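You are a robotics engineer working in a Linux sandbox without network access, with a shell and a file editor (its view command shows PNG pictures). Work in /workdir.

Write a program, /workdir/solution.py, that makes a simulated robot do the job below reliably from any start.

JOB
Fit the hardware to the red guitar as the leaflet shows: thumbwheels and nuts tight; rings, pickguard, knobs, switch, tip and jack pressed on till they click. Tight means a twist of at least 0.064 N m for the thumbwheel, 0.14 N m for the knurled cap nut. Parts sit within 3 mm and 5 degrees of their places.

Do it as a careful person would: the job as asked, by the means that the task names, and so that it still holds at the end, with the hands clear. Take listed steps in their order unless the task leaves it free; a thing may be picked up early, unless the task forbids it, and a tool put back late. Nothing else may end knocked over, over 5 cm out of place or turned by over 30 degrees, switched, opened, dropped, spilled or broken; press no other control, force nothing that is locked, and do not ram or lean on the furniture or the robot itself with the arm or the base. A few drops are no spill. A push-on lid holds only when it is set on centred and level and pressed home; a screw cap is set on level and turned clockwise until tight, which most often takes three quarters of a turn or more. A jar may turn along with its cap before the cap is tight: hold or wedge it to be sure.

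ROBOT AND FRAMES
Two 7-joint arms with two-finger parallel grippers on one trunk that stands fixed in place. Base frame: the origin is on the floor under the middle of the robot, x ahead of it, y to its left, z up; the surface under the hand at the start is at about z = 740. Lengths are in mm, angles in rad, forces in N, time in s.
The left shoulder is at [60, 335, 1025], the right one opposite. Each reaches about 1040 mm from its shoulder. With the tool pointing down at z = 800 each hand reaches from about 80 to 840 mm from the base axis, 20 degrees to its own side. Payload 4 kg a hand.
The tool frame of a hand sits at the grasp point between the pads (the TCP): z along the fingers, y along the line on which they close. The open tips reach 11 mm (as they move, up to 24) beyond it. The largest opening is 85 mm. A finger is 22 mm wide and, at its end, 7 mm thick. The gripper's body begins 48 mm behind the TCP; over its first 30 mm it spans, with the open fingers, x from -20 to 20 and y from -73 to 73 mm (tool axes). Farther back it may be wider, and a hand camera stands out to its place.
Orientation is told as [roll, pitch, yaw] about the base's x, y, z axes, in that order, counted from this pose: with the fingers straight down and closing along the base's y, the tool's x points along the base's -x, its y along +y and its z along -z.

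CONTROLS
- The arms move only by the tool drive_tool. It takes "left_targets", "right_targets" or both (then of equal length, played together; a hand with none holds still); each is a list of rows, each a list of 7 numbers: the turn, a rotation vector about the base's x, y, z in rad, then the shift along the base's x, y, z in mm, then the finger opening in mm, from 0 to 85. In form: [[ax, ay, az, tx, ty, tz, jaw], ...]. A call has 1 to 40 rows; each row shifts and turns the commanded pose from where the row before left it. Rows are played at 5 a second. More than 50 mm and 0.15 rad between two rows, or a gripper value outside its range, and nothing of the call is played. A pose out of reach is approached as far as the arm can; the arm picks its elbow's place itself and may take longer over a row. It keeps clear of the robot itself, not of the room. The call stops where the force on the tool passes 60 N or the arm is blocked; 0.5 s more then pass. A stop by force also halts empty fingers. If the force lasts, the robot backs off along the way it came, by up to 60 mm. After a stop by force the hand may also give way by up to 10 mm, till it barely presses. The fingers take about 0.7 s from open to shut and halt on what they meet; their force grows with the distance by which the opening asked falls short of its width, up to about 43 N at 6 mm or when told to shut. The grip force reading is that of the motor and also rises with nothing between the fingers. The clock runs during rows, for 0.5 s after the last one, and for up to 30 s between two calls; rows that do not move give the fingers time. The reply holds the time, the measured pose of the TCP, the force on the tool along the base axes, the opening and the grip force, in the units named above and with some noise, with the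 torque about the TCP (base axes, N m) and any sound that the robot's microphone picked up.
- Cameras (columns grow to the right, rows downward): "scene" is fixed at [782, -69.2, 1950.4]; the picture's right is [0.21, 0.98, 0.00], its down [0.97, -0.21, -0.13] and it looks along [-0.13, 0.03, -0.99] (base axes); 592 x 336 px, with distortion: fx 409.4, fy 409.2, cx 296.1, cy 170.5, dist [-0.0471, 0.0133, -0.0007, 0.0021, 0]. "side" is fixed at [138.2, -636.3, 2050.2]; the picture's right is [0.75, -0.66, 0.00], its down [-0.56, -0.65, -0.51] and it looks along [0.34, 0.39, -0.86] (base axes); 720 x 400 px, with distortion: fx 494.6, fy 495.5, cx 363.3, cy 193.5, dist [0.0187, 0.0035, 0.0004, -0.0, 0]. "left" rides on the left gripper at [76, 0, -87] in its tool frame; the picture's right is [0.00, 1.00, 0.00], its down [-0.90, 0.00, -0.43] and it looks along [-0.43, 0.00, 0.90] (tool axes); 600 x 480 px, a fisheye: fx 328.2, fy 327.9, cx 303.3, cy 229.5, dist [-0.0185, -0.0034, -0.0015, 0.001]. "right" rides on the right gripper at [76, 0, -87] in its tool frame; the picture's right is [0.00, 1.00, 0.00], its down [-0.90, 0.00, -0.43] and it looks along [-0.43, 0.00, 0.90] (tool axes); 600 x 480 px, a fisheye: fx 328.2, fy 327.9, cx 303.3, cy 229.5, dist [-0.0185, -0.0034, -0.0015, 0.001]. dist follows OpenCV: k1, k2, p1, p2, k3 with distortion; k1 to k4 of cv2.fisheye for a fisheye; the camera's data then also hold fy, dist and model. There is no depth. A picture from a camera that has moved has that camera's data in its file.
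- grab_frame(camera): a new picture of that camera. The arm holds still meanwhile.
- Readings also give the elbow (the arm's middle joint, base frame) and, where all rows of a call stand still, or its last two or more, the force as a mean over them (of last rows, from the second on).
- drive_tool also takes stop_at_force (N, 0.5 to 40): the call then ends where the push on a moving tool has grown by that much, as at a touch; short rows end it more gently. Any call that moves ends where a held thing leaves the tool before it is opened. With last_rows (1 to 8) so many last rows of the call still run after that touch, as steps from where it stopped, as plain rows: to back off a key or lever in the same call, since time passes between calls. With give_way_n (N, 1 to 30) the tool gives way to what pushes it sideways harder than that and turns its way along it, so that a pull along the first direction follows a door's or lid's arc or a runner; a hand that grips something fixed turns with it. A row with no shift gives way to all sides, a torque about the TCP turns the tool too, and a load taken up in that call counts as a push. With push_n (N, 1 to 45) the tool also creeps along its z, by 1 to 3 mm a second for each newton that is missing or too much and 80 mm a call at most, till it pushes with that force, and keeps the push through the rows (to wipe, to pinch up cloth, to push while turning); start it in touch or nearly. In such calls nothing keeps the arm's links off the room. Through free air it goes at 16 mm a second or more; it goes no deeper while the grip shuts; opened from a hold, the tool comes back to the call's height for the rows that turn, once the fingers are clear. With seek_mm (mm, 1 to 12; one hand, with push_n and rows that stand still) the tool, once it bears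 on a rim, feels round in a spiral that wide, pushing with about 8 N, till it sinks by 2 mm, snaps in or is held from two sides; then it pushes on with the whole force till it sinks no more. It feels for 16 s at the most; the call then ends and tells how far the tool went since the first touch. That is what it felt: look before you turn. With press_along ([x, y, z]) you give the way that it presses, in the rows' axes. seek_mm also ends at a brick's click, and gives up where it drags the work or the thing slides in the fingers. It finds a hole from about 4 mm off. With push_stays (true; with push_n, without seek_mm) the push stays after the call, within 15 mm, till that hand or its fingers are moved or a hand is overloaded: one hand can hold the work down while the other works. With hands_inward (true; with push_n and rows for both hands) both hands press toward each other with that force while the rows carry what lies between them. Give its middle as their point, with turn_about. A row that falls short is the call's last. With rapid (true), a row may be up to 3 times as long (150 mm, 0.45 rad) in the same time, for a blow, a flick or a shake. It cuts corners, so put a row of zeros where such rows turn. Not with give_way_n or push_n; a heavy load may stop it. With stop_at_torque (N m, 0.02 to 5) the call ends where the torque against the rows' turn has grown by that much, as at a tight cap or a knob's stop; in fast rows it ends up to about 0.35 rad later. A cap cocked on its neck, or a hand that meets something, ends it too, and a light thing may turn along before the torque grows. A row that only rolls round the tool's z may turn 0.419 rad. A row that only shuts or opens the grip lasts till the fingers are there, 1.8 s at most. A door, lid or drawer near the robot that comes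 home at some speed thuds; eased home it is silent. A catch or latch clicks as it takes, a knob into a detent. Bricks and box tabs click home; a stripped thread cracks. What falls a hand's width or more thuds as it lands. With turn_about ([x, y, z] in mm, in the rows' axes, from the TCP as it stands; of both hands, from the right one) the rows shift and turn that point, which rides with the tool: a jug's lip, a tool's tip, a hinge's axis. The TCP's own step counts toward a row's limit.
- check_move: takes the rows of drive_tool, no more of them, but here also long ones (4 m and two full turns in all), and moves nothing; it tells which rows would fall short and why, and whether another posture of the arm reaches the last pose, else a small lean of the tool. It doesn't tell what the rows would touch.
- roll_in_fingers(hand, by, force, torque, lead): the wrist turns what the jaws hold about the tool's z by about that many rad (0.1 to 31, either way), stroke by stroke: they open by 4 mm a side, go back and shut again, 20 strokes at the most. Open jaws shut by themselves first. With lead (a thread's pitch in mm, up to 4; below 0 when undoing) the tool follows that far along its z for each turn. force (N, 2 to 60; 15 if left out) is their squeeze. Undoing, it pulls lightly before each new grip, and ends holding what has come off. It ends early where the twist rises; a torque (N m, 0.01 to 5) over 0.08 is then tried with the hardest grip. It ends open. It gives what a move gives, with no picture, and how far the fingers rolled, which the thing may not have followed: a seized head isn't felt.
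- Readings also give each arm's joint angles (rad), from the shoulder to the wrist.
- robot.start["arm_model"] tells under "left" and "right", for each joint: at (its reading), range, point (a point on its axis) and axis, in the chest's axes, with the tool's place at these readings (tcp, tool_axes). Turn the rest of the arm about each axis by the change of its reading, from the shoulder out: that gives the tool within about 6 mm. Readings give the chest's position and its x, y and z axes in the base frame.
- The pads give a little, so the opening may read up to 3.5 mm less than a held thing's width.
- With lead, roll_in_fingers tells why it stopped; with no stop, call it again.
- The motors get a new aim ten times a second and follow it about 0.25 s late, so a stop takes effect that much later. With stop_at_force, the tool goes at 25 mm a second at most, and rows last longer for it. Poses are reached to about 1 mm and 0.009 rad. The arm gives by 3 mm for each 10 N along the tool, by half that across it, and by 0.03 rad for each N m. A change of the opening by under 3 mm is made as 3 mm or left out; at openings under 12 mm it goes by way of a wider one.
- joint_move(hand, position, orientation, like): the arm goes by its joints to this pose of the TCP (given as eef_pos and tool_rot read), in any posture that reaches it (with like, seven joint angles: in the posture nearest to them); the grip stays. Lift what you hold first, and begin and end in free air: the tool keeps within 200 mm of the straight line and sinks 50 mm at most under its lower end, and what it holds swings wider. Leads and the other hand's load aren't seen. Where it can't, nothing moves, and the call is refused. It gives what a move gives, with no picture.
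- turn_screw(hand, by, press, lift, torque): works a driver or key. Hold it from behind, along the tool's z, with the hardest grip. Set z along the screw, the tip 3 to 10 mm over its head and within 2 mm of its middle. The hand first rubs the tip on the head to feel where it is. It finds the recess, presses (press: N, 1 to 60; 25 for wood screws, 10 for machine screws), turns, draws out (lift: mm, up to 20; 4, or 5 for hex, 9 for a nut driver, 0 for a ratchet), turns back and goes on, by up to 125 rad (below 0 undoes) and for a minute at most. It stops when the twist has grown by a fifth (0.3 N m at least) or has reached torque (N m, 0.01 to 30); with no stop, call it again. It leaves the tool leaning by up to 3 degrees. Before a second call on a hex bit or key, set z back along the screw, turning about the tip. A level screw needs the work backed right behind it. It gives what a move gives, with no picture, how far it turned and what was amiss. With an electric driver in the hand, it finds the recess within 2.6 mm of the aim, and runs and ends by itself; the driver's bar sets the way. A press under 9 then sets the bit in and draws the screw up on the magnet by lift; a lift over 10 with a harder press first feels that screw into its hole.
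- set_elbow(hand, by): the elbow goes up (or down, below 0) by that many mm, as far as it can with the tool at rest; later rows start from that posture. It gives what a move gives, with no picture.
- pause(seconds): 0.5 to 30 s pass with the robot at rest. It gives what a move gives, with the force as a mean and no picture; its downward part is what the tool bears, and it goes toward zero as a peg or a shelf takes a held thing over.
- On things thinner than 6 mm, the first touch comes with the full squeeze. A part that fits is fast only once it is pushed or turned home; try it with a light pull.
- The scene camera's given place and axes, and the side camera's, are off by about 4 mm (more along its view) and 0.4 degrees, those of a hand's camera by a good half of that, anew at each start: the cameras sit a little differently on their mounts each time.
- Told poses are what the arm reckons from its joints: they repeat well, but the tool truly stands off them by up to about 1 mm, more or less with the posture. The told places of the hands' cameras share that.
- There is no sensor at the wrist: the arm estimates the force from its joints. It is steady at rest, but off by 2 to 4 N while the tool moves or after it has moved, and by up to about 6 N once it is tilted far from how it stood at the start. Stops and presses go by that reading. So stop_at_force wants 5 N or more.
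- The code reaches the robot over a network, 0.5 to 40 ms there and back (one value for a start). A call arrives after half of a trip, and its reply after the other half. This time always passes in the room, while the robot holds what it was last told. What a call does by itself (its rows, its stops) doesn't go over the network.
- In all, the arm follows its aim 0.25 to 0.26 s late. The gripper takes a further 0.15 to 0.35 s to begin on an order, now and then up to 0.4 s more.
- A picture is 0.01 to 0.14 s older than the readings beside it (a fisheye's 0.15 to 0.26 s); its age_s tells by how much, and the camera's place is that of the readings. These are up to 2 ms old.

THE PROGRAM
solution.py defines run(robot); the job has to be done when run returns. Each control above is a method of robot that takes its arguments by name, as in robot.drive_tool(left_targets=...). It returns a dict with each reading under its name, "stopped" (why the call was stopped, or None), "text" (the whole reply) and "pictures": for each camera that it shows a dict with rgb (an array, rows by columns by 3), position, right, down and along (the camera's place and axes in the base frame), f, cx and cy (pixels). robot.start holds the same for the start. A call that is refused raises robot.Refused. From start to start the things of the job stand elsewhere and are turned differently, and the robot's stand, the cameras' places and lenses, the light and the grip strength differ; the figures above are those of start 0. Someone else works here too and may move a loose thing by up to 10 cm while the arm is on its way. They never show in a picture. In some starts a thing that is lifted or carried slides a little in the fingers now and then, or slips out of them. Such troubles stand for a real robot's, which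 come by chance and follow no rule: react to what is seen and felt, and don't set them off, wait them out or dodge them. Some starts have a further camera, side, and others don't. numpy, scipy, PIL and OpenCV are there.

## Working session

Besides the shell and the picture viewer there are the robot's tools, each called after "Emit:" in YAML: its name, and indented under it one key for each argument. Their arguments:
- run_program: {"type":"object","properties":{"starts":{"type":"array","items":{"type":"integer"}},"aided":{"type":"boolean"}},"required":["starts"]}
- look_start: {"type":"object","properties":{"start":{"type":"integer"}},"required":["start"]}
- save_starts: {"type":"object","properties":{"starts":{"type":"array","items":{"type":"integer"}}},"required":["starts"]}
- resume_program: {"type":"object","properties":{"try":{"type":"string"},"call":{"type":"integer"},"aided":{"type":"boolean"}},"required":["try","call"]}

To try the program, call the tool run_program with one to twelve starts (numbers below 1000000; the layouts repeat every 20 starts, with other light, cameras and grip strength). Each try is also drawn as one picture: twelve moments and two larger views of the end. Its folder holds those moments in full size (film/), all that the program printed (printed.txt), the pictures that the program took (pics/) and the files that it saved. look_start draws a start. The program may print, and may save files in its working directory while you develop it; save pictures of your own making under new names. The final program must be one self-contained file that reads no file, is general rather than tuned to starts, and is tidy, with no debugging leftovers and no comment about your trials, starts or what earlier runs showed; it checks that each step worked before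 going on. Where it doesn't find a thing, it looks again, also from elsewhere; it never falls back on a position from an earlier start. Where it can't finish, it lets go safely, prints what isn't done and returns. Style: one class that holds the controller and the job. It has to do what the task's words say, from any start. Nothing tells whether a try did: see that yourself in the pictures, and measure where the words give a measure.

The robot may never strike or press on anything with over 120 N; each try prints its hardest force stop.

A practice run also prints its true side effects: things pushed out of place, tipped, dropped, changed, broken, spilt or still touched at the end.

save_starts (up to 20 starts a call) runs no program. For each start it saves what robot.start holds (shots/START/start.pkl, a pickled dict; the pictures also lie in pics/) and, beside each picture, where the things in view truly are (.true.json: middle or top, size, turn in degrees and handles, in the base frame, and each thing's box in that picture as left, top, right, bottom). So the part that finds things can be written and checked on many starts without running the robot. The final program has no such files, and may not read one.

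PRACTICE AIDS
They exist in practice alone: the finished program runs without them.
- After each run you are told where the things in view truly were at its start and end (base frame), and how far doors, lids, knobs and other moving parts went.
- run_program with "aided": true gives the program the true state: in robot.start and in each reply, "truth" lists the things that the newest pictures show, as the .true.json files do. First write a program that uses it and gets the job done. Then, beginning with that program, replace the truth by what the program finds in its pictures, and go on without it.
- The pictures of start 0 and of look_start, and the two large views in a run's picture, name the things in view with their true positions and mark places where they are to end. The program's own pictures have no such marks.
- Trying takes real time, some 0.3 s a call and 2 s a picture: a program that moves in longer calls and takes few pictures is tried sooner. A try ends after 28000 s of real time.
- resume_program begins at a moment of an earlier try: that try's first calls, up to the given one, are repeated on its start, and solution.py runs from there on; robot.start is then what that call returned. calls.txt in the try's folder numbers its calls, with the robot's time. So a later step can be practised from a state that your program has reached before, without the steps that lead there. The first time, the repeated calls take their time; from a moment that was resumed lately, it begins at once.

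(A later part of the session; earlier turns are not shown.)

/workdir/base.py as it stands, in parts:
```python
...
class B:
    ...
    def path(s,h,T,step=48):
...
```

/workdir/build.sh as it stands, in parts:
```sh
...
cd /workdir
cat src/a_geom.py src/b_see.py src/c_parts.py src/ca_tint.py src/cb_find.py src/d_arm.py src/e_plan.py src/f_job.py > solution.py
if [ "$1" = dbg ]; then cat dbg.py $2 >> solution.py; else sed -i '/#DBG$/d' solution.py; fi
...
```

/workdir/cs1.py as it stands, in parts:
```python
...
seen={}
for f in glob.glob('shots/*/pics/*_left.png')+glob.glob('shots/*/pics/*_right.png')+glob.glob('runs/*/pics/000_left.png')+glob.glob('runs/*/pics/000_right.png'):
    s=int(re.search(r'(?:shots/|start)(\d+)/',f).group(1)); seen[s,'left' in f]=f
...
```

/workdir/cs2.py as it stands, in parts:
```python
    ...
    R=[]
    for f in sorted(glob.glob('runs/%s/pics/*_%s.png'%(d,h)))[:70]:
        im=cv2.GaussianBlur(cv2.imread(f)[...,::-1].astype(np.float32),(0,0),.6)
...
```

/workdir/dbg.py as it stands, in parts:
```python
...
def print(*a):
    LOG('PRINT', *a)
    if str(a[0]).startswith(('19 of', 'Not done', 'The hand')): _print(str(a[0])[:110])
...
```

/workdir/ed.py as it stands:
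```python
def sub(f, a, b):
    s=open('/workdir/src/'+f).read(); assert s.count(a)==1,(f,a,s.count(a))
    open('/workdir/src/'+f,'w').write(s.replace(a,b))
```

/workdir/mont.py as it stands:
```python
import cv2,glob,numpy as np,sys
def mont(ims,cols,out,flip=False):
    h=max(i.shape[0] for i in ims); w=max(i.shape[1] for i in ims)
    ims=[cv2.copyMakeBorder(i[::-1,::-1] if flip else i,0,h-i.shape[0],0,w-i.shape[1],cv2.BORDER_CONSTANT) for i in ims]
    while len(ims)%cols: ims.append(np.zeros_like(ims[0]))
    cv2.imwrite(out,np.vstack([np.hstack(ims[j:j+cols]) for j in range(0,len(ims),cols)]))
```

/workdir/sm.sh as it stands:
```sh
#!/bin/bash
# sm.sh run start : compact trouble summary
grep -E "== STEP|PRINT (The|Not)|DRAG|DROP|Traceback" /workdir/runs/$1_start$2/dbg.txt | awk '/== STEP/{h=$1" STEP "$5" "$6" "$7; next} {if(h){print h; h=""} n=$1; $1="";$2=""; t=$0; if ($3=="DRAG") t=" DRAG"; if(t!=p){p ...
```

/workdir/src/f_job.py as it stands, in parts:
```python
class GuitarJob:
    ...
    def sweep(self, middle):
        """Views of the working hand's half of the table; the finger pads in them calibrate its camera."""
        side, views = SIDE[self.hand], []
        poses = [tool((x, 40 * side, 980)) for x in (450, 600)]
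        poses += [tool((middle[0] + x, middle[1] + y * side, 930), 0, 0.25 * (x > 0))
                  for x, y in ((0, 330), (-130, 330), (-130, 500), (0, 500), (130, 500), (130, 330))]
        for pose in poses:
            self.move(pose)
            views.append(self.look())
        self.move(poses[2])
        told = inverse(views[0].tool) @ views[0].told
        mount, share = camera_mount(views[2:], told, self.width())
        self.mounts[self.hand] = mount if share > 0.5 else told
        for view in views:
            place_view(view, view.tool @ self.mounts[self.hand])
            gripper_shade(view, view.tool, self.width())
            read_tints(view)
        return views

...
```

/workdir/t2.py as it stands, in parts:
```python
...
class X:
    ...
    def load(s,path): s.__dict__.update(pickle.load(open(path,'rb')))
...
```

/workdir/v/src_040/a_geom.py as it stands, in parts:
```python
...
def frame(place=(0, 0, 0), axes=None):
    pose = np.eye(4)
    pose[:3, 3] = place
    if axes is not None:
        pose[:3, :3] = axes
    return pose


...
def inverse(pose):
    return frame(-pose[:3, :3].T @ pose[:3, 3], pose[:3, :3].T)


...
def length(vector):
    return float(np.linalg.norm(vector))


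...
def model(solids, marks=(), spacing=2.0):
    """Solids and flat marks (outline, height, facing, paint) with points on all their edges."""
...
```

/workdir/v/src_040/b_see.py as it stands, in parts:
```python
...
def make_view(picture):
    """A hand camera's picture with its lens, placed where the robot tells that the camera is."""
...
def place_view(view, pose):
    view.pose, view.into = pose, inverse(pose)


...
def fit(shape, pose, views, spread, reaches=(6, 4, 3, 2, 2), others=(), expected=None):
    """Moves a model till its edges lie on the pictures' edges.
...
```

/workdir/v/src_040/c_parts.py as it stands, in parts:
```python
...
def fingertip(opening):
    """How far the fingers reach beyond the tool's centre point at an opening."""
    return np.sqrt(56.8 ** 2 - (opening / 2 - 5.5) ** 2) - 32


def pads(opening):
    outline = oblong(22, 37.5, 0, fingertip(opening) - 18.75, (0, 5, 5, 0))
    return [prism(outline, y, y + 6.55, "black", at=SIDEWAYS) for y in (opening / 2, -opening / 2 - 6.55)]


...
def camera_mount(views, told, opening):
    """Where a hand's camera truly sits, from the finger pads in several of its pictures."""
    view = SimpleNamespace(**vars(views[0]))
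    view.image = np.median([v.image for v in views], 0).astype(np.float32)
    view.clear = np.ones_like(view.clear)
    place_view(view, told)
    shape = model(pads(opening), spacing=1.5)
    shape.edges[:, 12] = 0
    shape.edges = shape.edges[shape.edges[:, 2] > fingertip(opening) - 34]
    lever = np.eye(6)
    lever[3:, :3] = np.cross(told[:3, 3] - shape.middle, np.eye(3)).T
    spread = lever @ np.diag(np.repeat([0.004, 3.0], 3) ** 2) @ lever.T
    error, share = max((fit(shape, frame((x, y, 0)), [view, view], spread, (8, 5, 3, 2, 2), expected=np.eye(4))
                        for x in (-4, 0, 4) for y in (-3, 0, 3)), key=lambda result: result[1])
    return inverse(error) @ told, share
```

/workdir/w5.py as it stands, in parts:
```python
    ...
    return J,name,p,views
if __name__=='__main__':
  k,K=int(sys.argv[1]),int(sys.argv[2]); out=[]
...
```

View /workdir/v/a.png

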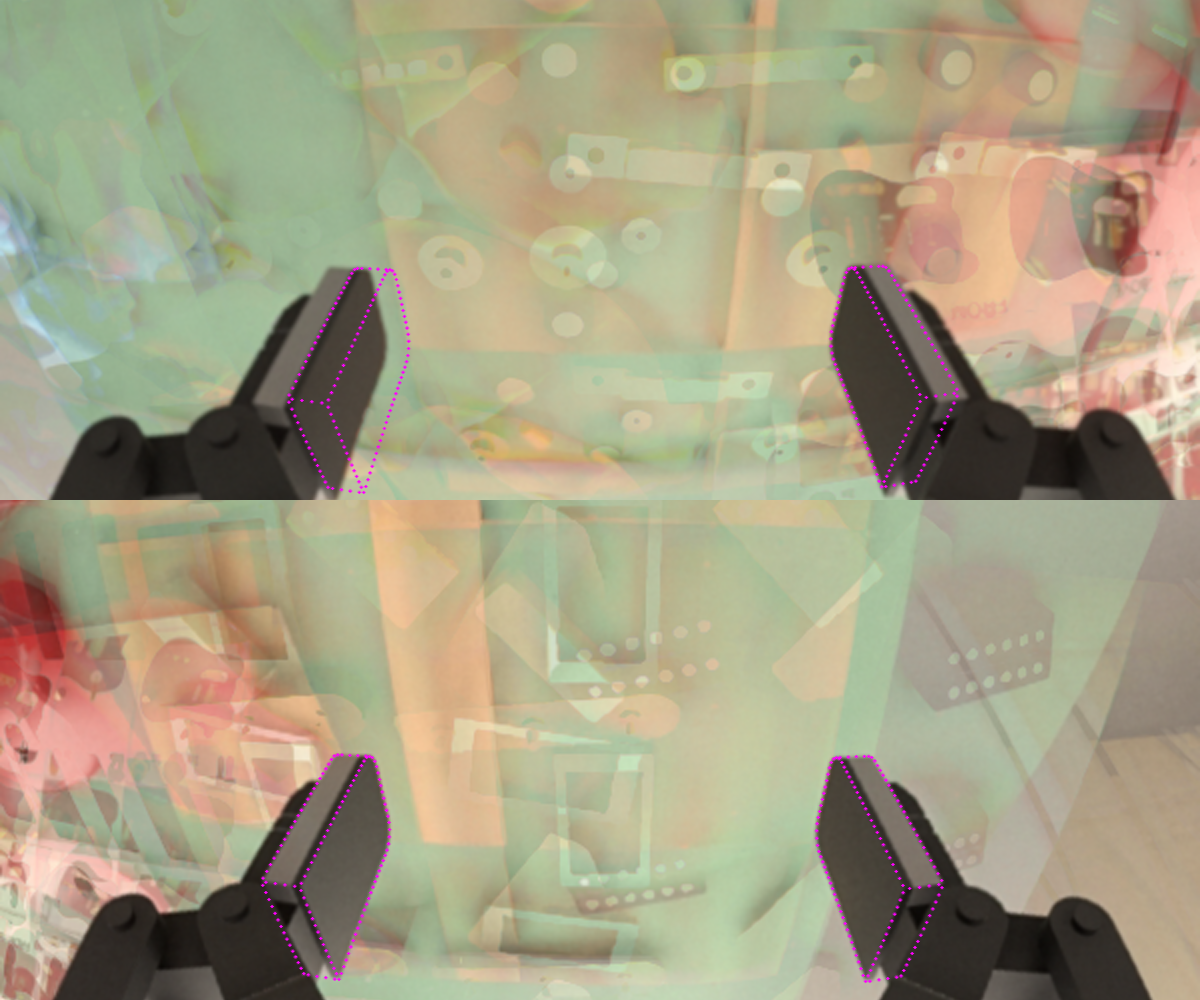

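```bash
cd /workdir && nproc && cat > m2.py <<'E'
import sys
from dev import *
from multiprocessing import Pool
cv2.setNumThreads(1)
TOLD=frame((76,0,-87),Rotation.from_matrix(np.array([[0,1,0],[-.9,0,-.43],[-.43,0,.9]]).T).as_matrix())
def fits(views,told,opening,starts):
    view = SimpleNamespace(**vars(views[0]))
    view.image = np.median([v.image for v in views], 0).astype(np.float32)
    view.clear = np.ones_like(view.clear)
    place_view(view, told)
    shape = model(pads(opening), spacing=1.5)
    shape.edges[:, 12] = 0
    shape.edges = shape.edges[shape.edges[:, 2] > fingertip(opening) - 34]
    lever = np.eye(6)
    lever[3:, :3] = np.cross(told[:3, 3] - shape.middle, np.eye(3)).T
    spread = lever @ np.diag(np.repeat([0.004, 3.0], 3) ** 2) @ lever.T
    out=[fit(shape, frame(s), [view, view], spread, (8, 5, 3, 2, 2), expected=np.eye(4)) for s in starts]
    e,s=max(out,key=lambda r:r[1])
    return (inverse(e)@told-told)[:3,3],s,sum(q[1]>s-.03 for q in out)
def one(d):
    res=[]
    for hand in ('right','left'):
        F=sorted((f[:-4] for f in glob.glob(d+'/pics/*_%s.png'%hand) if not os.path.basename(f).startswith('000')),key=lambda f:int(os.path.basename(f).split('_')[0]))
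        if hand=='right':
            L=sorted(int(os.path.basename(f).split('_')[0]) for f in glob.glob(d+'/pics/*_left.png') if not os.path.basename(f).startswith('000'))
            if not L: continue
            F=[f for f in F if int(os.path.basename(f).split('_')[0])<L[0]][-8:]
        F=F[2:8]
        if len(F)<6: continue
        views=[]
        for f in F:
            p=json.load(open(f+'.json')); p['rgb']=cv2.imread(f+'.png')[:,:,::-1]; views.append(make_view(p))
        old=fits(views,TOLD,85.3,[(x,y,0) for x in (-4,0,4) for y in (-3,0,3)])
        R=TOLD[:3,:3]
        new=fits(views,TOLD,85.3,[R@(a,b,c) for a in (-4,0,4) for b in (-4,0,4) for c in (-7,0,7)])
        res.append((d[-14:],hand,old,new))
    return res
if __name__=='__main__':
    D=[d for r in sys.argv[1:] for d in sorted(glob.glob('/workdir/runs/%s*'%r)) if os.path.isdir(d)]
    with Pool(4) as p:
        for res in p.imap(one,D):
            for d,h,o,n in res: print(d,h,'old',o[0].round(1),'%.2f'%o[1],o[2],'new',n[0].round(1),(n[0]@TOLD[:3,:3]).round(1),'%.2f'%n[1],n[2],'  <<<<' if length(o[0]-n[0])>.7 else '',flush=True)
E
time python m2.py 043 042
```

```text
2
/043_start1003 right old [-3.1 -0.2 -0.2] 0.92 4 new [-3.1 -0.2 -0.2] [-0.2  2.9  1.1] 0.92 5 
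/043_start1003 left old [ 1.6  0.1 -2.4] 0.93 2 new [ 1.6  0.1 -2.4] [ 0.1 -0.4 -2.9] 0.93 5 
/043_start1008 right old [-2.6 -0.6  6.3] 0.88 1 new [-2.6 -0.6  6.3] [-0.6 -0.4  6.9] 0.88 4 
/043_start1008 left old [-1.   0.7  0.9] 0.91 4 new [-1.   0.7  0.9] [0.7 0.5 1.2] 0.91 7 
/043_start1010 right old [ 0.  -2.4  3.2] 0.94 3 new [ 0.  -2.4  3.2] [-2.4 -1.4  2.8] 0.94 5 
/043_start1010 left old [-0.1  0.3 -0.6] 0.93 5 new [-0.1  0.3 -0.6] [ 0.3  0.3 -0.5] 0.93 6 
/043_start1011 right old [-0.2 -0.4 -2.8] 0.85 4 new [-0.2 -0.4 -2.8] [-0.4  1.4 -2.4] 0.85 6 
/043_start1011 left old [0.9 1.7 2.4] 0.92 4 new [0.9 1.7 2.4] [ 1.7 -1.8  1.8] 0.92 7 
/043_start1027 right old [-0.7  1.  -3.8] 0.91 3 new [-0.7  1.  -3.8] [ 1.   2.2 -3.1] 0.91 5 
/043_start1027 left old [-2.4  3.3  2. ] 0.92 2 new [-2.4  3.3  2. ] [3.3 1.3 2.9] 0.92 6 
/043_start1050 right old [ 2.6 -0.5 -4.7] 0.89 2 new [ 2.6 -0.5 -4.7] [-0.5 -0.3 -5.4] 0.89 5 
/043_start1050 left old [-0.5 -0.8 -1.9] 0.79 4 new [-0.4 -0.8 -1.9] [-0.8  1.2 -1.5] 0.79 7 
/043_start1058 right old [-2.5 -1.6  0.9] 0.90 4 new [-2.5 -1.6  0.9] [-1.6  1.9  1.9] 0.90 5 
/043_start1058 left old [-1.4 -2.5  3.4] 0.89 4 new [-1.4 -2.5  3.4] [-2.5 -0.2  3.7] 0.89 8 
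/043_start1073 right old [-1.1  1.8  0.6] 0.83 4 new [-1.1  1.8  0.6] [1.8 0.7 1. ] 0.83 8 
/043_start1073 left old [-5.3 -0.6  3.9] 0.90 1 new [-5.3 -0.6  3.9] [-0.6  3.1  5.8] 0.90 3 
/043_start1086 right old [-0.5 -0.6 -0.1] 0.87 5 new [-0.5 -0.6 -0.1] [-0.6  0.5  0.1] 0.87 7 
/043_start1086 left old [ 2.2  0.2 -3.3] 0.92 2 new [ 2.2  0.1 -3.3] [ 0.1 -0.6 -4. ] 0.92 5 
s/043_start232 right old [-1.9 -1.3 -0.1] 0.92 4 new [-1.9 -1.2 -0.1] [-1.2  1.7  0.7] 0.93 7 
s/043_start232 left old [ 0.8  0.6 -2. ] 0.91 3 new [ 0.8  0.6 -2. ] [ 0.6  0.2 -2.1] 0.91 5 
s/043_start234 right old [-0.5  0.4  2.2] 0.94 4 new [-0.5  0.4  2.2] [ 0.4 -0.6  2.2] 0.94 6 
s/043_start234 left old [-0.2  1.2  1.4] 0.92 4 new [-0.2  1.2  1.4] [ 1.2 -0.4  1.3] 0.92 6 
s/043_start235 right old [-0.8 -1.4 -0.1] 0.92 4 new [-0.8 -1.4 -0.1] [-1.4  0.7  0.2] 0.92 6 
s/043_start235 left old [ 2.3 -0.8 -1.4] 0.93 3 new [ 2.3 -0.8 -1.4] [-0.8 -1.4 -2.3] 0.93 4 
s/042_start224 right old [-0.8 -1.5  1.5] 0.88 4 new [-0.8 -1.5  1.5] [-1.5  0.1  1.7] 0.88 8 
s/042_start224 left old [-0.4  0.7  1.2] 0.87 4 new [-0.4  0.7  1.2] [ 0.7 -0.1  1.3] 0.87 8 
s/042_start225 right old [0.3 0.5 1.7] 0.90 6 new [0.3 0.5 1.7] [ 0.5 -1.   1.4] 0.90 7 
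s/042_start225 left old [-1.2 -2.9  0. ] 0.87 3 new [-1.2 -2.9  0. ] [-2.9  1.1  0.6] 0.87 5 
s/042_start226 right old [-3.   0.9  4.1] 0.87 3 new [-3.   0.9  4.1] [0.9 0.9 5. ] 0.87 6 
s/042_start226 left old [ 2.2 -1.1 -4.6] 0.92 3 new [ 2.2 -1.1 -4.6] [-1.1  0.  -5.1] 0.92 6 
s/042_start227 right old [-0.7  0.4  0.6] 0.80 5 new [-0.7  0.4  0.6] [0.4 0.3 0.8] 0.80 6 
s/042_start227 left old [0.5 1.3 0.2] 0.90 5 new [0.4 1.3 0.2] [ 1.3 -0.5 -0. ] 0.90 8 
s/042_start228 right old [-1.7 -1.3 -0.5] 0.86 4 new [-1.7 -1.3 -0.5] [-1.3  1.7  0.3] 0.86 5 
s/042_start228 left old [ 0.3  0.6 -0.5] 0.88 4 new [ 0.3  0.6 -0.5] [ 0.6 -0.  -0.6] 0.88 6 
s/042_start229 right old [ 2.3  3.  -1.4] 0.92 3 new [ 2.3  3.  -1.4] [ 3.  -1.5 -2.3] 0.92 6 
s/042_start229 left old [ 1.2  0.1 -0.9] 0.87 3 new [ 1.2  0.1 -0.9] [ 0.1 -0.7 -1.3] 0.87 7 
s/042_start230 right old [-2.1 -2.   1.3] 0.85 3 new [-2.1 -2.   1.3] [-2.   1.3  2.1] 0.85 5 
s/042_start230 left old [ 0.1 -0.7 -2.3] 0.84 5 new [ 0.1 -0.7 -2.3] [-0.7  0.9 -2.2] 0.84 8 
s/042_start231 right old [ 1.  -0.6 -1.6] 0.89 4 new [ 0.9 -0.6 -1.6] [-0.6 -0.2 -1.8] 0.89 7 
s/042_start231 left old [ 0.7  0.5 -0.4] 0.89 5 new [ 0.7  0.4 -0.4] [ 0.4 -0.4 -0.7] 0.89 7 
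s/042_start232 right old [-1.9 -1.3 -0.1] 0.92 4 new [-1.9 -1.3 -0.1] [-1.3  1.7  0.7] 0.93 7 
s/042_start232 left old [ 0.8  0.6 -2. ] 0.92 3 new [ 0.8  0.6 -2. ] [ 0.6  0.2 -2.1] 0.92 5 
s/042_start233 right old [ 0.9 -2.2 -0.1] 0.93 4 new [ 0.9 -2.2 -0.1] [-2.2 -0.8 -0.4] 0.93 7 
s/042_start233 left old [-1.1  2.9  1.1] 0.90 2 new [-1.1  2.9  1.1] [2.9 0.5 1.4] 0.90 5 
s/042_start234 right old [-0.4  0.4  2.2] 0.94 4 new [-0.4  0.4  2.2] [ 0.4 -0.6  2.2] 0.94 6 
s/042_start234 left old [-0.2  1.2  1.4] 0.92 4 new [-0.2  1.2  1.4] [ 1.2 -0.4  1.4] 0.92 7 
s/042_start235 right old [-0.8 -1.4 -0.1] 0.91 4 new [-0.8 -1.4 -0.1] [-1.4  0.7  0.2] 0.91 5 
s/042_start235 left old [ 2.3 -0.8 -1.4] 0.93 3 new [ 2.3 -0.8 -1.4] [-0.8 -1.4 -2.2] 0.93 4 
real	0m20.210s
user	0m37.483s
sys	0m0.802s
```

```bash
cd /workdir && python - <<'E'
from ed import sub
sub('c_parts.py','''    error, share = max((fit(shape, frame((x, y, 0)), [view, view], spread, (8, 5, 3, 2, 2), expected=np.eye(4))
                        for x in (-4, 0, 4) for y in (-3, 0, 3)), key=lambda result: result[1])
''','''    starts = [frame(told[:3, :3] @ by) for by in product((-4, 0, 4), (-4, 0, 4), (-7, 0, 7))]
    error, share = max((fit(shape, start, [view, view], spread, (8, 5, 3, 2, 2), expected=np.eye(4))
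                        for start in starts), key=lambda result: result[1])
''')
sub('f_job.py','mount if share > 0.5 else told','mount if share > 0.6 else told')
E
tail -40 runs/043_start1008/dbg.txt | cut -c1-200; cat src/e_plan.py
```

```text
343 609  pick right pitch -0.00 cost 0.01 open 31.80 to seat q3 -0.33
351 623    shut to 16.80
351 623    width 16.80 held [-0.4 0.0 26.7]
356 629    load slid 1.08 0.62 [-1.1 -0.1 -0.2] [0.0 -0.2 0.0]
356 629    guitar False [0.0 0.0 0.0]
358 631 PRINT The thumbwheel: the guitar is no longer where it was seen
361 636    load slid 0.99 0.56 [-1.0 -0.1 -0.2] [0.0 -0.0 -0.0]
364 642    set down thumbwheel [628.9 -98.4 747.0] y150 t0 s1.00
373 654  inspect thumbwheel [628.9 -98.4 747.0] y150 t0 s1.00 -> thumbwheel [629.5 -98.1 744.0] y152 t0 s0.25 [4.2 7.8 8.5 9.5 14.7] []
373 654  pick right pitch -7.50 cost 1.09 open 31.80 to [629.2 -97.9 740.2] q3 -0.18
381 669    shut to 18.00
381 669    width 18.00 held [-6.3 0.0 26.0]
386 673    load slid 0.74 0.47 [-0.7 0.1 -0.2] [-0.0 -0.2 -0.0]
389 679    set down thumbwheel [628.8 -98.1 744.0] y165 t0 s1.00
398 693  inspect thumbwheel [628.8 -98.1 744.0] y165 t0 s1.00 -> thumbwheel [631.5 -95.8 744.0] y-178 t0 s0.24 [4.0 7.9 8.3 9.3 9.5] ['thumb t179 y171 0.17']
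398 693  pick right pitch -0.00 cost 0.02 open 31.80 to seat q3 -0.16
406 704    shut to 16.80
406 704    width 16.80 held [0.4 0.0 27.1]
411 710    load slid 5.27 0.57 [-4.0 0.0 -3.5] [-0.2 -2.4 0.0]
411 710 PRINT The thumbwheel: it has slid in the fingers
411 710 PRINT The thumbwheel: there is no place to set it down
411 710 PRINT The thumbwheel: there is no place to set it down
411 710 PRINT The thumbwheel: there is no place to set it down
411 710 PRINT The thumbwheel: there is no place to set it down
411 710 PRINT The thumbwheel: there is no place to set it down
411 710 PRINT The thumbwheel: there is no place to set it down
411 710 PRINT The thumbwheel: there is no place to set it down
411 710 PRINT The thumbwheel: there is no place to set it down
411 710 PRINT The thumbwheel: there is no place to set it down
411 710 PRINT The thumbwheel: there is no place to set it down
411 710 PRINT The thumbwheel: there is no place to set it down
411 710 PRINT The thumbwheel: there is no place to set it down
411 710 PRINT The thumbwheel: there is no place to set it down
411 710 PRINT The thumbwheel: there is no place to set it down
411 710 PRINT The thumbwheel: there is no place to set it down
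411 710 PRINT The thumbwheel: there is no place to set it down
411 710 PRINT The thumbwheel: there is no place to set it down
411 710 PRINT Not done (the thumbwheel could not be fitted): thumbwheel, thumbwheel, saddle bridge, tailpiece bar, cap nut, cap nut, covered pickup, slim pickup, twin-coil pickup, pickup ring, pickup 
411 710 PRINT The hand could not be cleared: there is no place to set it down
411 710 END cpu 59.56


# Planning. A scene holds cells over the table with the heights of all that stands on them.

def scene_of(cells, heights, near=2, wide=6):
    """A scene with its heights widened by the margins that the fingers and the rest of a hand keep."""
    def widened(by):
        return cv2.dilate(np.maximum(heights, TABLE), round_patch(2 * round(by / cells.step) + 1))
    return SimpleNamespace(cells=cells, heights=heights, near=widened(near), wide=widened(wide))


def cramped(scene):
    return scene_of(scene.cells, scene.heights, 0, 4)


def stamp(heights, cells, solids, pose):
    """Raises the heights to the tops of some solids; one that slopes is taken slice by slice."""
    for solid in solids:
        corners = carry(pose, solid.corners)
        for z in np.unique(np.r_[np.arange(corners[:, 2].min(), corners[:, 2].max(), 3), corners[:, 2].max()]):
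            outline = hull_of(corners[corners[:, 2] > z - 3])
            low = np.maximum((outline.min(0) - cells.low) // cells.step, 0).astype(int)
            window = heights[low[0]:low[0] + 100, low[1]:low[1] + 100]
            local = SimpleNamespace(low=cells.low + low * cells.step, step=cells.step)
            if window.size:
                np.maximum(window, fill(np.full(window.shape, -np.inf, np.float32), local, outline, z), out=window)


@lru_cache
def hand_points(opening, closed):
    """Points on the pads, all along their way from an opening to a narrower one, and on the rest of the hand."""
    rim = np.array([(x, -z) for side in (1, -1) for x, z in (
        (2 * side, 0), (6 * side, 0), (9.5 * side, 1.5), (11 * side, 5), (11 * side, 12), (11 * side, 22))])
    fingers = [(x, side * y, z + fingertip(max(2 * y - 13, closed)))
               for y in np.linspace(closed / 2 + 1, opening / 2 + 6.5, 4) for side in (1, -1) for x, z in rim]
    fingers += [(x, side * (opening / 2 + out), fingertip(opening) - back)
                for x in (-8, 0, 8) for side in (1, -1) for out, back in ((10, 6), (14, 14), (15, 25))]
    body = linkage(opening)[2:]
    body = [s for s in body if s.high > 8] + [
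        prism(oblong(44, 84), -100, -64), prism(circle(90, corners=12), -310, -104),
        prism(oblong(26, 40, -43), -125, -84), prism(oblong(34, 30, 82), -118, -84),
        prism(oblong(40, 96, 62), -175, -130)]
    return np.array(fingers), np.vstack([np.vstack([s.corners, edge_points(s, 22)[:, :3]]) for s in body])


def placed(poses, points):
    return points @ np.swapaxes(poses[..., :3, :3], -1, -2) + poses[..., None, :3, 3]


def room(scene, poses, points, wide=False):
    """How far points that ride with some poses stay above the scene."""
    points = placed(poses, points)
    return (points[..., 2] - look_up(scene.wide if wide else scene.near, scene.cells, points)).min(-1)


def hand_room(scene, poses, opening, closed, wide=False):
    fingers, body = hand_points(round(opening), round(closed))
    return np.minimum(room(scene, poses, fingers, wide), room(scene, poses, body, True) - 5)


def orientations(yaws, pitches, rolls=(0.0,)):
    return np.array([level(0, 0, 0, yaw) @ frame(axes=turn((roll, 0, 0))) @ tool((0, 0, 0), 0, pitch)
                     for yaw in yaws for pitch in pitches for roll in rolls])


def moved_to(poses, places):
    poses = np.broadcast_to(poses, np.broadcast_shapes(poses.shape, (*places.shape[:-1], 4, 4))).copy()
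    poses[..., :3, 3] = places
    return poses


def all_round(count):
    return np.arange(count) * 2 * PI / count


def squeezed(hold, pose, hand_pose):
    """A part's pose in the tool frame once the pads have turned it to their faces and brought it to the middle."""
    held = inverse(hand_pose) @ pose
    if hold.across is None:
        swing = least_turn(held[:3, 2], unit(held[:3, 2] * (1, 0, 1)))
    else:
        swing = least_turn(held[:3, hold.across], np.array([0, np.sign(held[1, hold.across]), 0]))
    middle = carry(held, hold.middle)
    return frame(middle * (1, 0, 1), turn(swing)) @ frame(-middle) @ held


def closing_yaws(hold, pose):
    """The yaws at which a hand closes squarely on a part."""
    if hold.across is None and tilt_of(pose) % (PI - 0.3) < 0.3:
        return all_round(36)
    line = pose[:3, hold.across] if hold.across is not None else np.cross(UP, pose[:3, 2])
    return np.arctan2(line[1], line[0]) + np.array([PI / 2, -PI / 2])


def seatings(hand, name, held, seat, scene):
    """Hand poses that bring a held part to its seat, and what each costs."""
    repeats, width = KINDS[name].repeats, KINDS[name].grips[0].width
    turns = np.arange(0, 2 * PI - 0.01, repeats or PI / 18)
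    poses = np.array([seat @ level(0, 0, 0, yaw) @ inverse(held) for yaw in turns])
    raised = poses + frame((0, 0, 4)) - np.eye(4)
    blocked = np.where(hand_room(scene, raised, width + 7, width) < 0, np.inf, 0)
    return poses, strain(hand, poses, 50) + blocked + 0.3 * (hand_room(scene, raised, width + 7, width, True) < 0)


def plan_fitting(hand, name, pose, seat, scene):
    """The best grasp with which a hand takes an upright part straight to its seat, or None.

    Without a pose, it only tells whether the hand can reach the seat."""
    hold, plans = KINDS[name].grips[0], []
    for pitch in (0,) if FITS[name].torque else (0, -0.2, 0.2):
        rise = KINDS[name].tips + 6 * abs(np.sin(pitch)) + 5 * (1 - np.cos(pitch))
        lowest = np.r_[hold.middle[:2], rise]
        for yaw in closing_yaws(hold, np.eye(4))[:1 if hold.across is None else 2]:
            inward = tool(lowest, yaw, pitch) @ frame((0, 0, -fingertip(hold.width)))
            cost = seatings(hand, name, inverse(inward), seat, scene)[1].min() + 4 * abs(pitch)
            if pose is None:
                plans.append(SimpleNamespace(cost=cost))
                continue
            turns = all_round(36) if hold.across is None else [0.0]
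            poses = np.array([pose @ level(0, 0, 0, by) @ inward for by in turns])
            for spare in (14, 8):
                opening = min(hold.width + spare, 85)
                costs = (cost + strain(hand, poses, 70) + 0.1 * (14 - spare)
                         + tightness(scene, poses, opening, hold.width))
                plans.append(SimpleNamespace(cost=costs.min(), hand=hand, hold=hold, opening=opening, width=hold.width,
                                             grasp=inverse(pose) @ poses[costs.argmin()]))
    return min((plan for plan in plans if np.isfinite(plan.cost)), key=lambda plan: plan.cost, default=None)


def tightness(scene, poses, opening, closed):
    """What it costs that a grasp comes close to other things; infinite if it would touch them."""
    return (np.where(hand_room(scene, poses, opening, closed) < 0.7, np.inf, 0)
            + 0.5 * (hand_room(scene, poses, opening, closed, True) < 0.7))


def slant_cost(pose):
    """What it costs that a hand doesn't point straight down."""
    slant = PI - tilt_of(pose)
    return 0.5 * slant ** 2 + 4 * max(slant - 1.1, 0)


def grasps(hand, hold, pose, scene, askew):
    """Hand poses that could take a part as it lies, with their openings and costs, the best of each orientation."""
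    yaws = closing_yaws(hold, pose)
    if len(yaws) == 2:
        yaws = (yaws[:, None] + ((0, -0.2, 0.2, -0.4, 0.4) if askew else (0,))).ravel()
    else:
        yaws = yaws[::2]
    slope = 0 if hold.across is None else min(abs(np.arcsin(np.clip(pose[2, hold.across], -1, 1))), 0.5)
    rolls = {0, *((slope, -slope) if slope > 0.05 else ()), *((0.17, -0.17) if askew else ())}
    turned = orientations(yaws, np.radians(np.arange(-60, 51, 7.5)), sorted(rolls))
    line = turned[:, :3, 1] @ pose[:3, 2 if hold.across is None else hold.across]
    off = np.abs(np.arcsin(line)) if hold.across is None else np.arccos(np.minimum(np.abs(line), 1))
    tip, middle = fingertip(hold.width), carry(pose, hold.middle)
    bites = np.array([(x, 0, tip - z) for x in (0, -3, 3, -6, 6, -9, 9) for z in np.arange(-3, 12, 1.5)])
    for axes, skew in zip(turned, off):
        poses = moved_to(axes, middle - bites @ axes[:3, :3].T)
        if skew > 0.5 or np.isinf(strain(hand, poses[5], 70)):
            continue
        x, _, z = np.moveaxis(bites[:, None] + (carry(pose, hold.patch) - middle) @ axes[:3, :3], -1, 0)
        corner = np.stack([np.abs(x) - 6, z - tip + 5])
        depth = 5 - np.linalg.norm(np.maximum(corner, 0), axis=0) - np.minimum(corner.max(0), 0)
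        cover = np.clip((depth - 0.5) / 2.5, 0, 1).mean(1)
        clear = placed(inverse(pose) @ poses, hand_points(round(hold.width), round(hold.width))[0]) @ hold.keep[:3]
        keep = (cover > (0.18 if askew else 0.3)) & (clear.min(1) > hold.keep[3])
        if keep.any():
            costs = (2.5 * (1 - cover) + 0.03 * np.abs(bites[:, 0]) + 3 * skew + slant_cost(axes)
                     + strain(hand, poses[5], 70))
            yield poses[keep], costs[keep], hold.width + 30 * np.tan(skew)


def plan_moves(hand, name, pose, scene, lean, askew):
    """Grasps, the best first, with which a hand can take a part and set it down on a flat top at some tilt."""
    shape, plans = SHAPES[name], []
    for rank, hold in enumerate(KINDS[name].grips):
        for poses, costs, width in grasps(hand, hold, pose, scene, askew):
            held = np.array([squeezed(hold, pose, p) for p in poses[:1]])[0]
            rest = laid_down(name, held, lean)
            if rest is None:
                continue
            helds = moved_to(held, held[:3, 3] - (poses[:, :3, 3] - poses[0, :3, 3]) @ poses[0, :3, :3])
            puts = rest @ np.linalg.inv(helds)
            fingers, body = hand_points(round(hold.width + 8), round(hold.width))
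            drops = np.maximum(1.2 - placed(puts, fingers)[..., 2].min(1), 0)
            if placed(puts[0], body)[:, 2].min() < 8:
                continue
            costs = costs + np.where(drops > 4, np.inf, 0.3 * drops) + 0.4 * rank + slant_cost(puts[0])
            for spare in (14, 8):
                opening = min(width + spare, 85)
                total = costs + 0.1 * (14 - spare) + tightness(scene, poses, opening, hold.width)
                best = total.argmin()
                if np.isfinite(total[best]):
                    plans.append(SimpleNamespace(
                        cost=total[best], hand=hand, hold=hold, opening=opening, width=width,
                        grasp=inverse(pose) @ poses[best], held=helds[best], rest=shifted(rest, drops[best] * UP)))
    return sorted(plans, key=lambda plan: plan.cost)


def laid_down(name, held, lean):
    """How a held part rests at a tilt on a flat top at the origin, or None if the grip doesn't suit that."""
    shape, line = SHAPES[name], held[1, :3]
    axis = np.cross(UP, shape.long) if lean == ON_END else line
    choices = [frame(axes=turn(side * lean * axis)) for side in (1, -1)]
    rest = min(choices, key=lambda choice: (choice @ inverse(held))[2, 2])
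    if lean == ON_END and (rest @ inverse(held))[2, 3] < 25:
        return None
    on_its_end = KINDS[name].repeats and lean < PI and abs(line @ shape.long) < 0.9
    if lean not in (0, ON_END) and (abs(line[2]) > 0.1 or on_its_end):
        return None
    return shifted(rest, -np.r_[carry(toppled(name, rest), shape.middle)[:2], carry(rest, shape.skin)[:, 2].min()])


def toppled(name, pose):
    """Where a part comes to lie that is let go of in a pose: one that stands on end falls onto its underside."""
    if ON_END not in KINDS[name].leans or abs(pose[2, :3] @ SHAPES[name].long) < 0.7:
        return pose
    foot = min(carry(pose, SHAPES[name].skin), key=lambda point: point[2])
    fallen = frame(foot, turn(least_turn(pose[:3, 2], UP))) @ frame(-foot) @ pose
    return shifted(fallen, (foot[2] - fallen[2, 3]) * UP)


def spots(hand, name, hold, held, rest, scene, near, helper):
    """Free, flat places, the best first, where a hand can set a part down within easy reach of a helper hand."""
    cells, width = scene.cells, hold.width
    places = np.dstack([cells.places, scene.heights])[5::10, 5::10].reshape(-1, 3)
    places = places[np.isin(places[:, 2], (TABLE, TABLE + BOARD, TABLE + BODY))]
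    away = np.linalg.norm(places[:, :2] - shoulder(helper)[:2], axis=1)
    places, away = places[(away > 330) & (away < 715)], away[(away > 330) & (away < 715)]
    inland = cells.step * cv2.distanceTransform((scene.heights > 0).astype(np.uint8), cv2.DIST_L2, 3)
    lying = toppled(name, rest)
    rim = along_outline(hull_of(np.vstack([carry(pose, SHAPES[name].skin) for pose in (rest, lying)])), 5)[0]
    turns = np.array([level(0, 0, 0, yaw) for yaw in all_round(24)])
    frames = moved_to(turns, places[:, None]).reshape(-1, 4, 4)
    costs = np.repeat(0.002 * np.linalg.norm(places - near, axis=1) + 0.5 * ((away - 520) / 190) ** 4
                      + 0.5 * (places[:, 2] == TABLE + BODY)
                      + np.maximum(1 - look_up(inland, cells, places) / 130, 0), len(turns))
    costs += strain(hand, frames @ rest @ inverse(held), 70)
    for margin, cost in ((-6, np.inf), (0, np.inf), (6, np.inf), (12, np.inf), (20, 0.3), (28, 0.2), (38, 0.1)):
        frames, costs = frames[np.isfinite(costs)], costs[np.isfinite(costs)]
        points = placed(frames, np.pad(rim + margin * unit(rim), ((0, 0), (0, 1))))
        costs += np.where((look_up(scene.heights, cells, points) != points[..., 2]).any(1), cost, 0)
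    order = np.argsort(costs)[:1500]
    poses, costs = frames[order] @ rest, costs[order]
    costs += tightness(scene, poses @ inverse(held), width + 10 if lying is rest else 85, width)
    return [poses[i] for i in np.argsort(costs) if np.isfinite(costs[i])]


def best_fitting(name, pose, seat, scene):
    """The best plan of either hand to fit a part as it lies, or None."""
    if tilt_of(pose) > 0.01:
        return None
    plans = [plan_fitting(hand, name, pose, seat, scene) for hand in SIDE]
    return min(filter(None, plans), key=lambda plan: plan.cost - 0.001 * SIDE[plan.hand] * pose[1, 3], default=None)


def plan_staging(name, pose, seat, scene, skip):
    """A grasp and a place that bring a part closer to being fitted: upright if may be, else less overturned.

    So many of the best grasps as skip says are passed over."""
    def useful_spot(plan, helpers):
        for helper in helpers + [plan.hand] * (plan.hand not in helpers):
            for spot in spots(plan.hand, name, plan.hold, plan.held, plan.rest, scene, pose[:3, 3], helper)[:60:6]:
                if helper not in helpers or leads_on(helper, name, toppled(name, spot), seat, scene):
                    return spot
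        return None

    fitters = [(plan.cost, hand) for hand in SIDE if (plan := plan_fitting(hand, name, None, seat, scene))]
    leans = [lean for lean in KINDS[name].leans if lean < tilt_of(pose) + 0.45]
    manners = ((False, scene), (True, scene), (True, cramped(scene)))
    hands = sorted(SIDE, key=lambda hand: -SIDE[hand] * pose[1, 3])
    for lean, (askew, around), hand in product(leans, manners, hands):
        helpers = [helper for _, helper in sorted((cost + 1.5 * (other != hand), other) for cost, other in fitters)]
        plans = plan_moves(hand, name, pose, around, lean, askew)
        for number in range(min(len(plans), 4)):
            plan = plans[(skip + number) % len(plans)]
            plan.spot = useful_spot(plan, helpers if lean in (0, ON_END) else [hand])
            if plan.spot is not None:
                return plan
    return None


def leads_on(hand, name, pose, seat, scene):
    """Whether a hand could go on with a part that lies so."""
    tilt = tilt_of(pose)
    if tilt < 0.01:
        return bool(plan_fitting(hand, name, pose, seat, scene))
    return any(plan_moves(hand, name, pose, scene, lean, False) for lean in KINDS[name].leans if lean < tilt - 0.45)


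def drag_shifts(name, pose, scene):
    """Shifts along which nothing stands in a part's way and it can't fall far, the roomiest at the end first."""
    skin, middle = carry(pose, SHAPES[name].skin), carry(pose, SHAPES[name].middle)
    shifts = np.array([turn(angle * UP)[0] * far for far in (12, 25, 45, 70, 100) for angle in all_round(24)])
    ways, low = shifts[:, None] * np.linspace(0, 1, 21)[:, None], skin[:, 2].min()
    firm = cv2.erode(np.maximum(scene.heights, TABLE), round_patch(3))
    buried = look_up(firm, scene.cells, skin + ways[:, :, None]) > skin[:, 2] + 2
    borne = look_up(scene.heights, scene.cells, middle + ways).min(1) > low - 14
    free = borne & ~(buried & ~buried[:, :1]).any((1, 2))
    rim = along_outline(hull_of(skin), 4)[0] - middle[:2]
    around = middle + np.pad(np.vstack([rim + margin * unit(rim) for margin in (0, 5, 10, 16)]), ((0, 0), (0, 1)))
    crowding = np.clip(look_up(scene.heights, scene.cells, around + shifts[:, None]) - low - 2, 0, 12).mean(1)
    return shifts[free][np.argsort((crowding + 0.004 * np.linalg.norm(shifts, axis=1))[free])]


def plan_drag(name, pose, scene):
    """A hand, its pose with the shut fingertips on a part's top, and a shift that drags the part into the open."""
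    tops, middle = from_above(SHAPES[name], pose, 1.5)[0], carry(pose, SHAPES[name].middle)
    top = tops[np.argmax(tops[:, 2] - 0.1 * np.linalg.norm(tops - middle, axis=1))]
    tops = tops[(np.linalg.norm(tops - top, axis=1) < 6) & (tops[:, 2] > top[2] - 1)]
    tops = np.vstack([top, tops[::len(tops) // 6 + 1]])
    turned = orientations(all_round(24), (0, -0.25, 0.25, -0.5, 0.5))
    lowest = fingertip(0) * turned[:, :3, 2] - 6 * np.sign(turned[:, 2:3, 0].round(2)) * turned[:, :3, 0]
    poses = moved_to(turned, tops[:, None] - lowest).reshape(-1, 4, 4)
    awkward = poses[:, 2, 2] + np.repeat(0.1 * np.linalg.norm(tops - top, axis=1), len(turned))
    around = cramped(scene)
    for shift in drag_shifts(name, pose, scene)[:24]:
        way = moved_to(poses, poses[:, :3, 3] + shift * np.linspace(0, 1, 6)[:, None, None])
        cost = awkward + tightness(around, way, 0, 0).max(0)
        costs = {hand: cost + strain(hand, way, 70).max(0) for hand in SIDE}
        hand = min(costs, key=lambda hand: costs[hand].min())
        if np.isfinite(costs[hand].min()):
            return hand, poses[costs[hand].argmin()], shift
    return None


def within_reach(hand, poses):
    far, bend, _ = posture(hand, poses)
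    return bool(np.all((far > 280) & (far < 728) & (bend < 2.0)))


def plan_route(hand, start, goal, twist, scene, points):
    """The corners of a low way between two poses on which some points that ride with the hand pass over all things."""
    routes = []
    for limit in (np.inf, 700, 620, 540, 460, 380):
        first, second = (shifted(pose, (min(limit - pose[0, 3], 0), 0, 0)) for pose in (start, goal))
        legs = (start, first), (first, second), (second, goal)
        poses = np.vstack([way_between(hand, *leg, twist, 20) for leg in legs])
        lowest = placed(poses, points)[..., 2].min(1)
        height = (poses[:, 2, 3] + np.maximum(15 - room(scene, poses, points, True), TABLE + BODY + 12 - lowest)).max()
        poses[:, 2, 3] = np.maximum(poses[:, 2, 3], height)
        detour = length(first - start) + length(second - goal)
        corners = [shifted(pose, max(height - pose[2, 3], 0) * UP) for pose in (start, first, second, goal)]
        routes.append((height + 0.2 * detour + 300 * (not within_reach(hand, poses)), corners))
        if routes[-1][0] < TABLE + 130:
            break
    return min(routes, key=lambda route: route[0])[1]


def plan_view(hand, point, heading, distance, mount, scene):
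    """What it costs a hand's camera to see a point from about a heading and a distance, and the pose for that."""
    wanted = np.array([0.55 * np.cos(heading), 0.55 * np.sin(heading), 0.835])
    turned = orientations(all_round(24), (-0.5, -0.25, 0, 0.25, 0.5))
    poses, costs = [], []
    for angle in (0.0, 0.22, 0.45):
        back = turned[:, :3, :3] @ (np.sin(angle), 0, -np.cos(angle))
        line = point + back[:, None] * np.arange(20, 121, 20)[:, None]
        hidden = (line[..., 2] < look_up(scene.wide, scene.cells, line)).any(1)
        for further in (0, 25, 60, 110):
            poses.append(moved_to(turned, point + (distance + further) * back - turned[:, :3, :3] @ mount[:3, 3]))
            costs.append(3 * np.linalg.norm(back - wanted, axis=1) + 0.015 * further + 2 * hidden
                         + 0.6 * abs(angle - 0.3) + turned[:, 2, 2] + strain(hand, poses[-1], 30))
    poses, costs = np.vstack(poses), np.concatenate(costs)
    for batch in np.array_split(np.argsort(costs), 24):
        free = np.isfinite(costs[batch]) & (hand_room(scene, poses[batch], 85, 85, True) > 14)
        if free.any():
            return costs[batch[free.argmax()]], poses[batch[free.argmax()]]
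    return np.inf, None
```

```bash
cd /workdir && for s in 1003 1010 1011 1027 1058 232; do echo "--- $s"; ./sm.sh 043 $s 110 | tail -32; done
```

```text
--- 1003
392 STEP 10 pickup ring
   440  PRINT The pickup ring: it did not come fast
468 STEP 11 pickup ring
   512  PRINT The pickup ring: it is caught on something
   546  DRAG pickup ring [634.6 15.5 787.8] y93 t0 s0.43 None
   546  PRINT The pickup ring: the hands can't get at it
601 STEP 12 pickguard cpu
   653  PRINT The pickguard: it did not come fast
744 STEP 15 control knob
   774  PRINT The control knob: it did not come fast
801 STEP 16 control knob
   898  PRINT The control knob: the arm does not get there
   1050  PRINT Not done (no control knob is to be seen): control knob, jack, switch, switch tip
--- 1010
358 STEP 10 pickup ring
   384  PRINT The pickup ring: it did not come fast
411 STEP 11 pickup ring
   455  PRINT The pickup ring: it is caught on something
   488  DRAG pickup ring [606.5 76.3 787.8] y89 t0 s0.32 None
   488  PRINT The pickup ring: the hands can't get at it
543 STEP 12 pickguard cpu
   593  PRINT The pickguard: it did not come fast
680 STEP 15 control knob
   710  PRINT The control knob: it did not come fast
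740 STEP 16 control knob
   871  PRINT The control knob: the fingers did not close on it
   903  DRAG control knob [493.1 74.1 796.6] y96 t75 s0.08 ('left', array([492.73852074, 77.9707015 , 834.1161
   911  PRINT The control knob: the fingertips did not find it
   1114  PRINT Not done (no control knob is to be seen): control knob, jack, switch, switch tip
--- 1011
368 STEP 11 pickup ring
   395  PRINT The pickup ring: it did not come fast
443 STEP 12 pickguard cpu
   475  PRINT The pickguard: it did not come fast
516 STEP 14 control knob
   548  PRINT The control knob: it did not come fast
577 STEP 15 control knob
   655  PRINT The control knob: it does not go onto its seat
   709  PRINT The control knob: it did not come fast
   737  PRINT The control knob: the fingers did not close on it
   774  DRAG control knob [468.1 -77.6 803.5] y-23 t16 s0.07 None
   774  PRINT The control knob: the hands can't get at it
   934  PRINT Not done (no control knob is to be seen): control knob, control knob, jack, switch, switch tip
--- 1027
   574  PRINT The pickup ring: the hands can't get at it
745 STEP 15 control knob
   775  PRINT The control knob: it did not come fast
805 STEP 16 control knob
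   902  PRINT The control knob: the arm stopped in row 4 (right hand): the held thing left the tool; the comma
   915  PRINT The control knob: the fingers met something on their way to it
   934  PRINT The control knob: it is no longer where it was seen
   947  DRAG control knob [544.8 -47.3 800.9] y25 t114 s0.07 ('right', array([541.48541645, -47.67718554, 838.
   970  PRINT The control knob: the fingers did not close on it
   984  DRAG control knob [605.8 -75.2 783.2] y91 t90 s0.08 None
   984  PRINT The control knob: the hands can't get at it
   1049  PRINT The control knob: it has slid in the fingers
   1052  PRINT The control knob: it slipped out of the fingers
   1077  PRINT The control knob: it is no longer where it was seen
   1128  DRAG control knob [618.9 -103.6 792.6] y-10 t0 s0.05 ('right', array([ 618.5195397 , -103.90800208, 8
   1134  PRINT The control knob: the fingertips did not find it
   1154  PRINT The control knob: the fingers met something on their way to it
   1175  DRAG control knob [615.3 -45.3 800.7] y11 t101 s0.03 ('right', array([610.1984481 , -48.66471603, 837
   1244  PRINT The control knob: the fingers met something on their way to it
   1277  DRAG control knob [636.7 -93.5 794.8] y134 t90 s0.06 ('right', array([636.11453256, -93.88713005, 830
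   1360  PRINT The control knob: the fingers did not close on it
   1432  PRINT The control knob: the fingers met something on their way to it
   1454  DRAG control knob [614.0 -49.4 801.1] y-149 t90 s0.05 ('right', array([614.89207537, -49.81545028, 83
   1521  PRINT The control knob: the fingers met something on their way to it
   1537  PRINT The control knob: it is no longer where it was seen
   1624  DRAG control knob [675.4 63.4 799.7] y-9 t18 s0.08 ('left', array([668.88352428, 60.23978958, 836.145
   1631  PRINT The control knob: the fingertips did not find it
   1652  PRINT The control knob: the fingers met something on their way to it
   1677  DRAG control knob [612.7 -50.0 802.2] y155 t79 s0.04 ('right', array([607.90884118, -53.31451088, 838
   1740  PRINT The control knob: the fingers met something on their way to it
   1748  PRINT The control knob: the arm does not get there
   1748  PRINT Not done (the control knob could not be fitted): control knob, jack, switch, switch tip
--- 1058
398 STEP 11 pickup ring
   448  PRINT The pickup ring: it did not come fast
581 STEP 14 control knob
   639  PRINT The control knob: it did not come fast
668 STEP 15 control knob
   833  PRINT The control knob: it does not go onto its seat
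   887  PRINT The control knob: it did not come fast
   984  PRINT The control knob: it is no longer where it was seen
   1226  DRAG control knob [440.3 -197.9 750.8] y73 t90 s0.05 None
   1226  PRINT The control knob: the hands can't get at it
   1414  PRINT Not done (no control knob is to be seen): control knob, control knob, jack, switch, switch tip
--- 232
75 STEP 2 thumbwheel cpu
   106  PRINT The thumbwheel: it has slid in the fingers
   107  PRINT The thumbwheel: it slipped out of the fingers
439 STEP 9 twin-coil pickup
   455  PRINT The twin-coil pickup: it slipped out of the fingers
586 STEP 10 pickup ring
   613  PRINT The pickup ring: it did not come fast
670 STEP 12 pickguard cpu
   706  PRINT The pickguard: it slipped out of the fingers
787 STEP 14 control knob
   821  PRINT The control knob: it did not come fast
   1853  PRINT Not done (the control knob could not be fitted): control knob, control knob, control knob, jack
```

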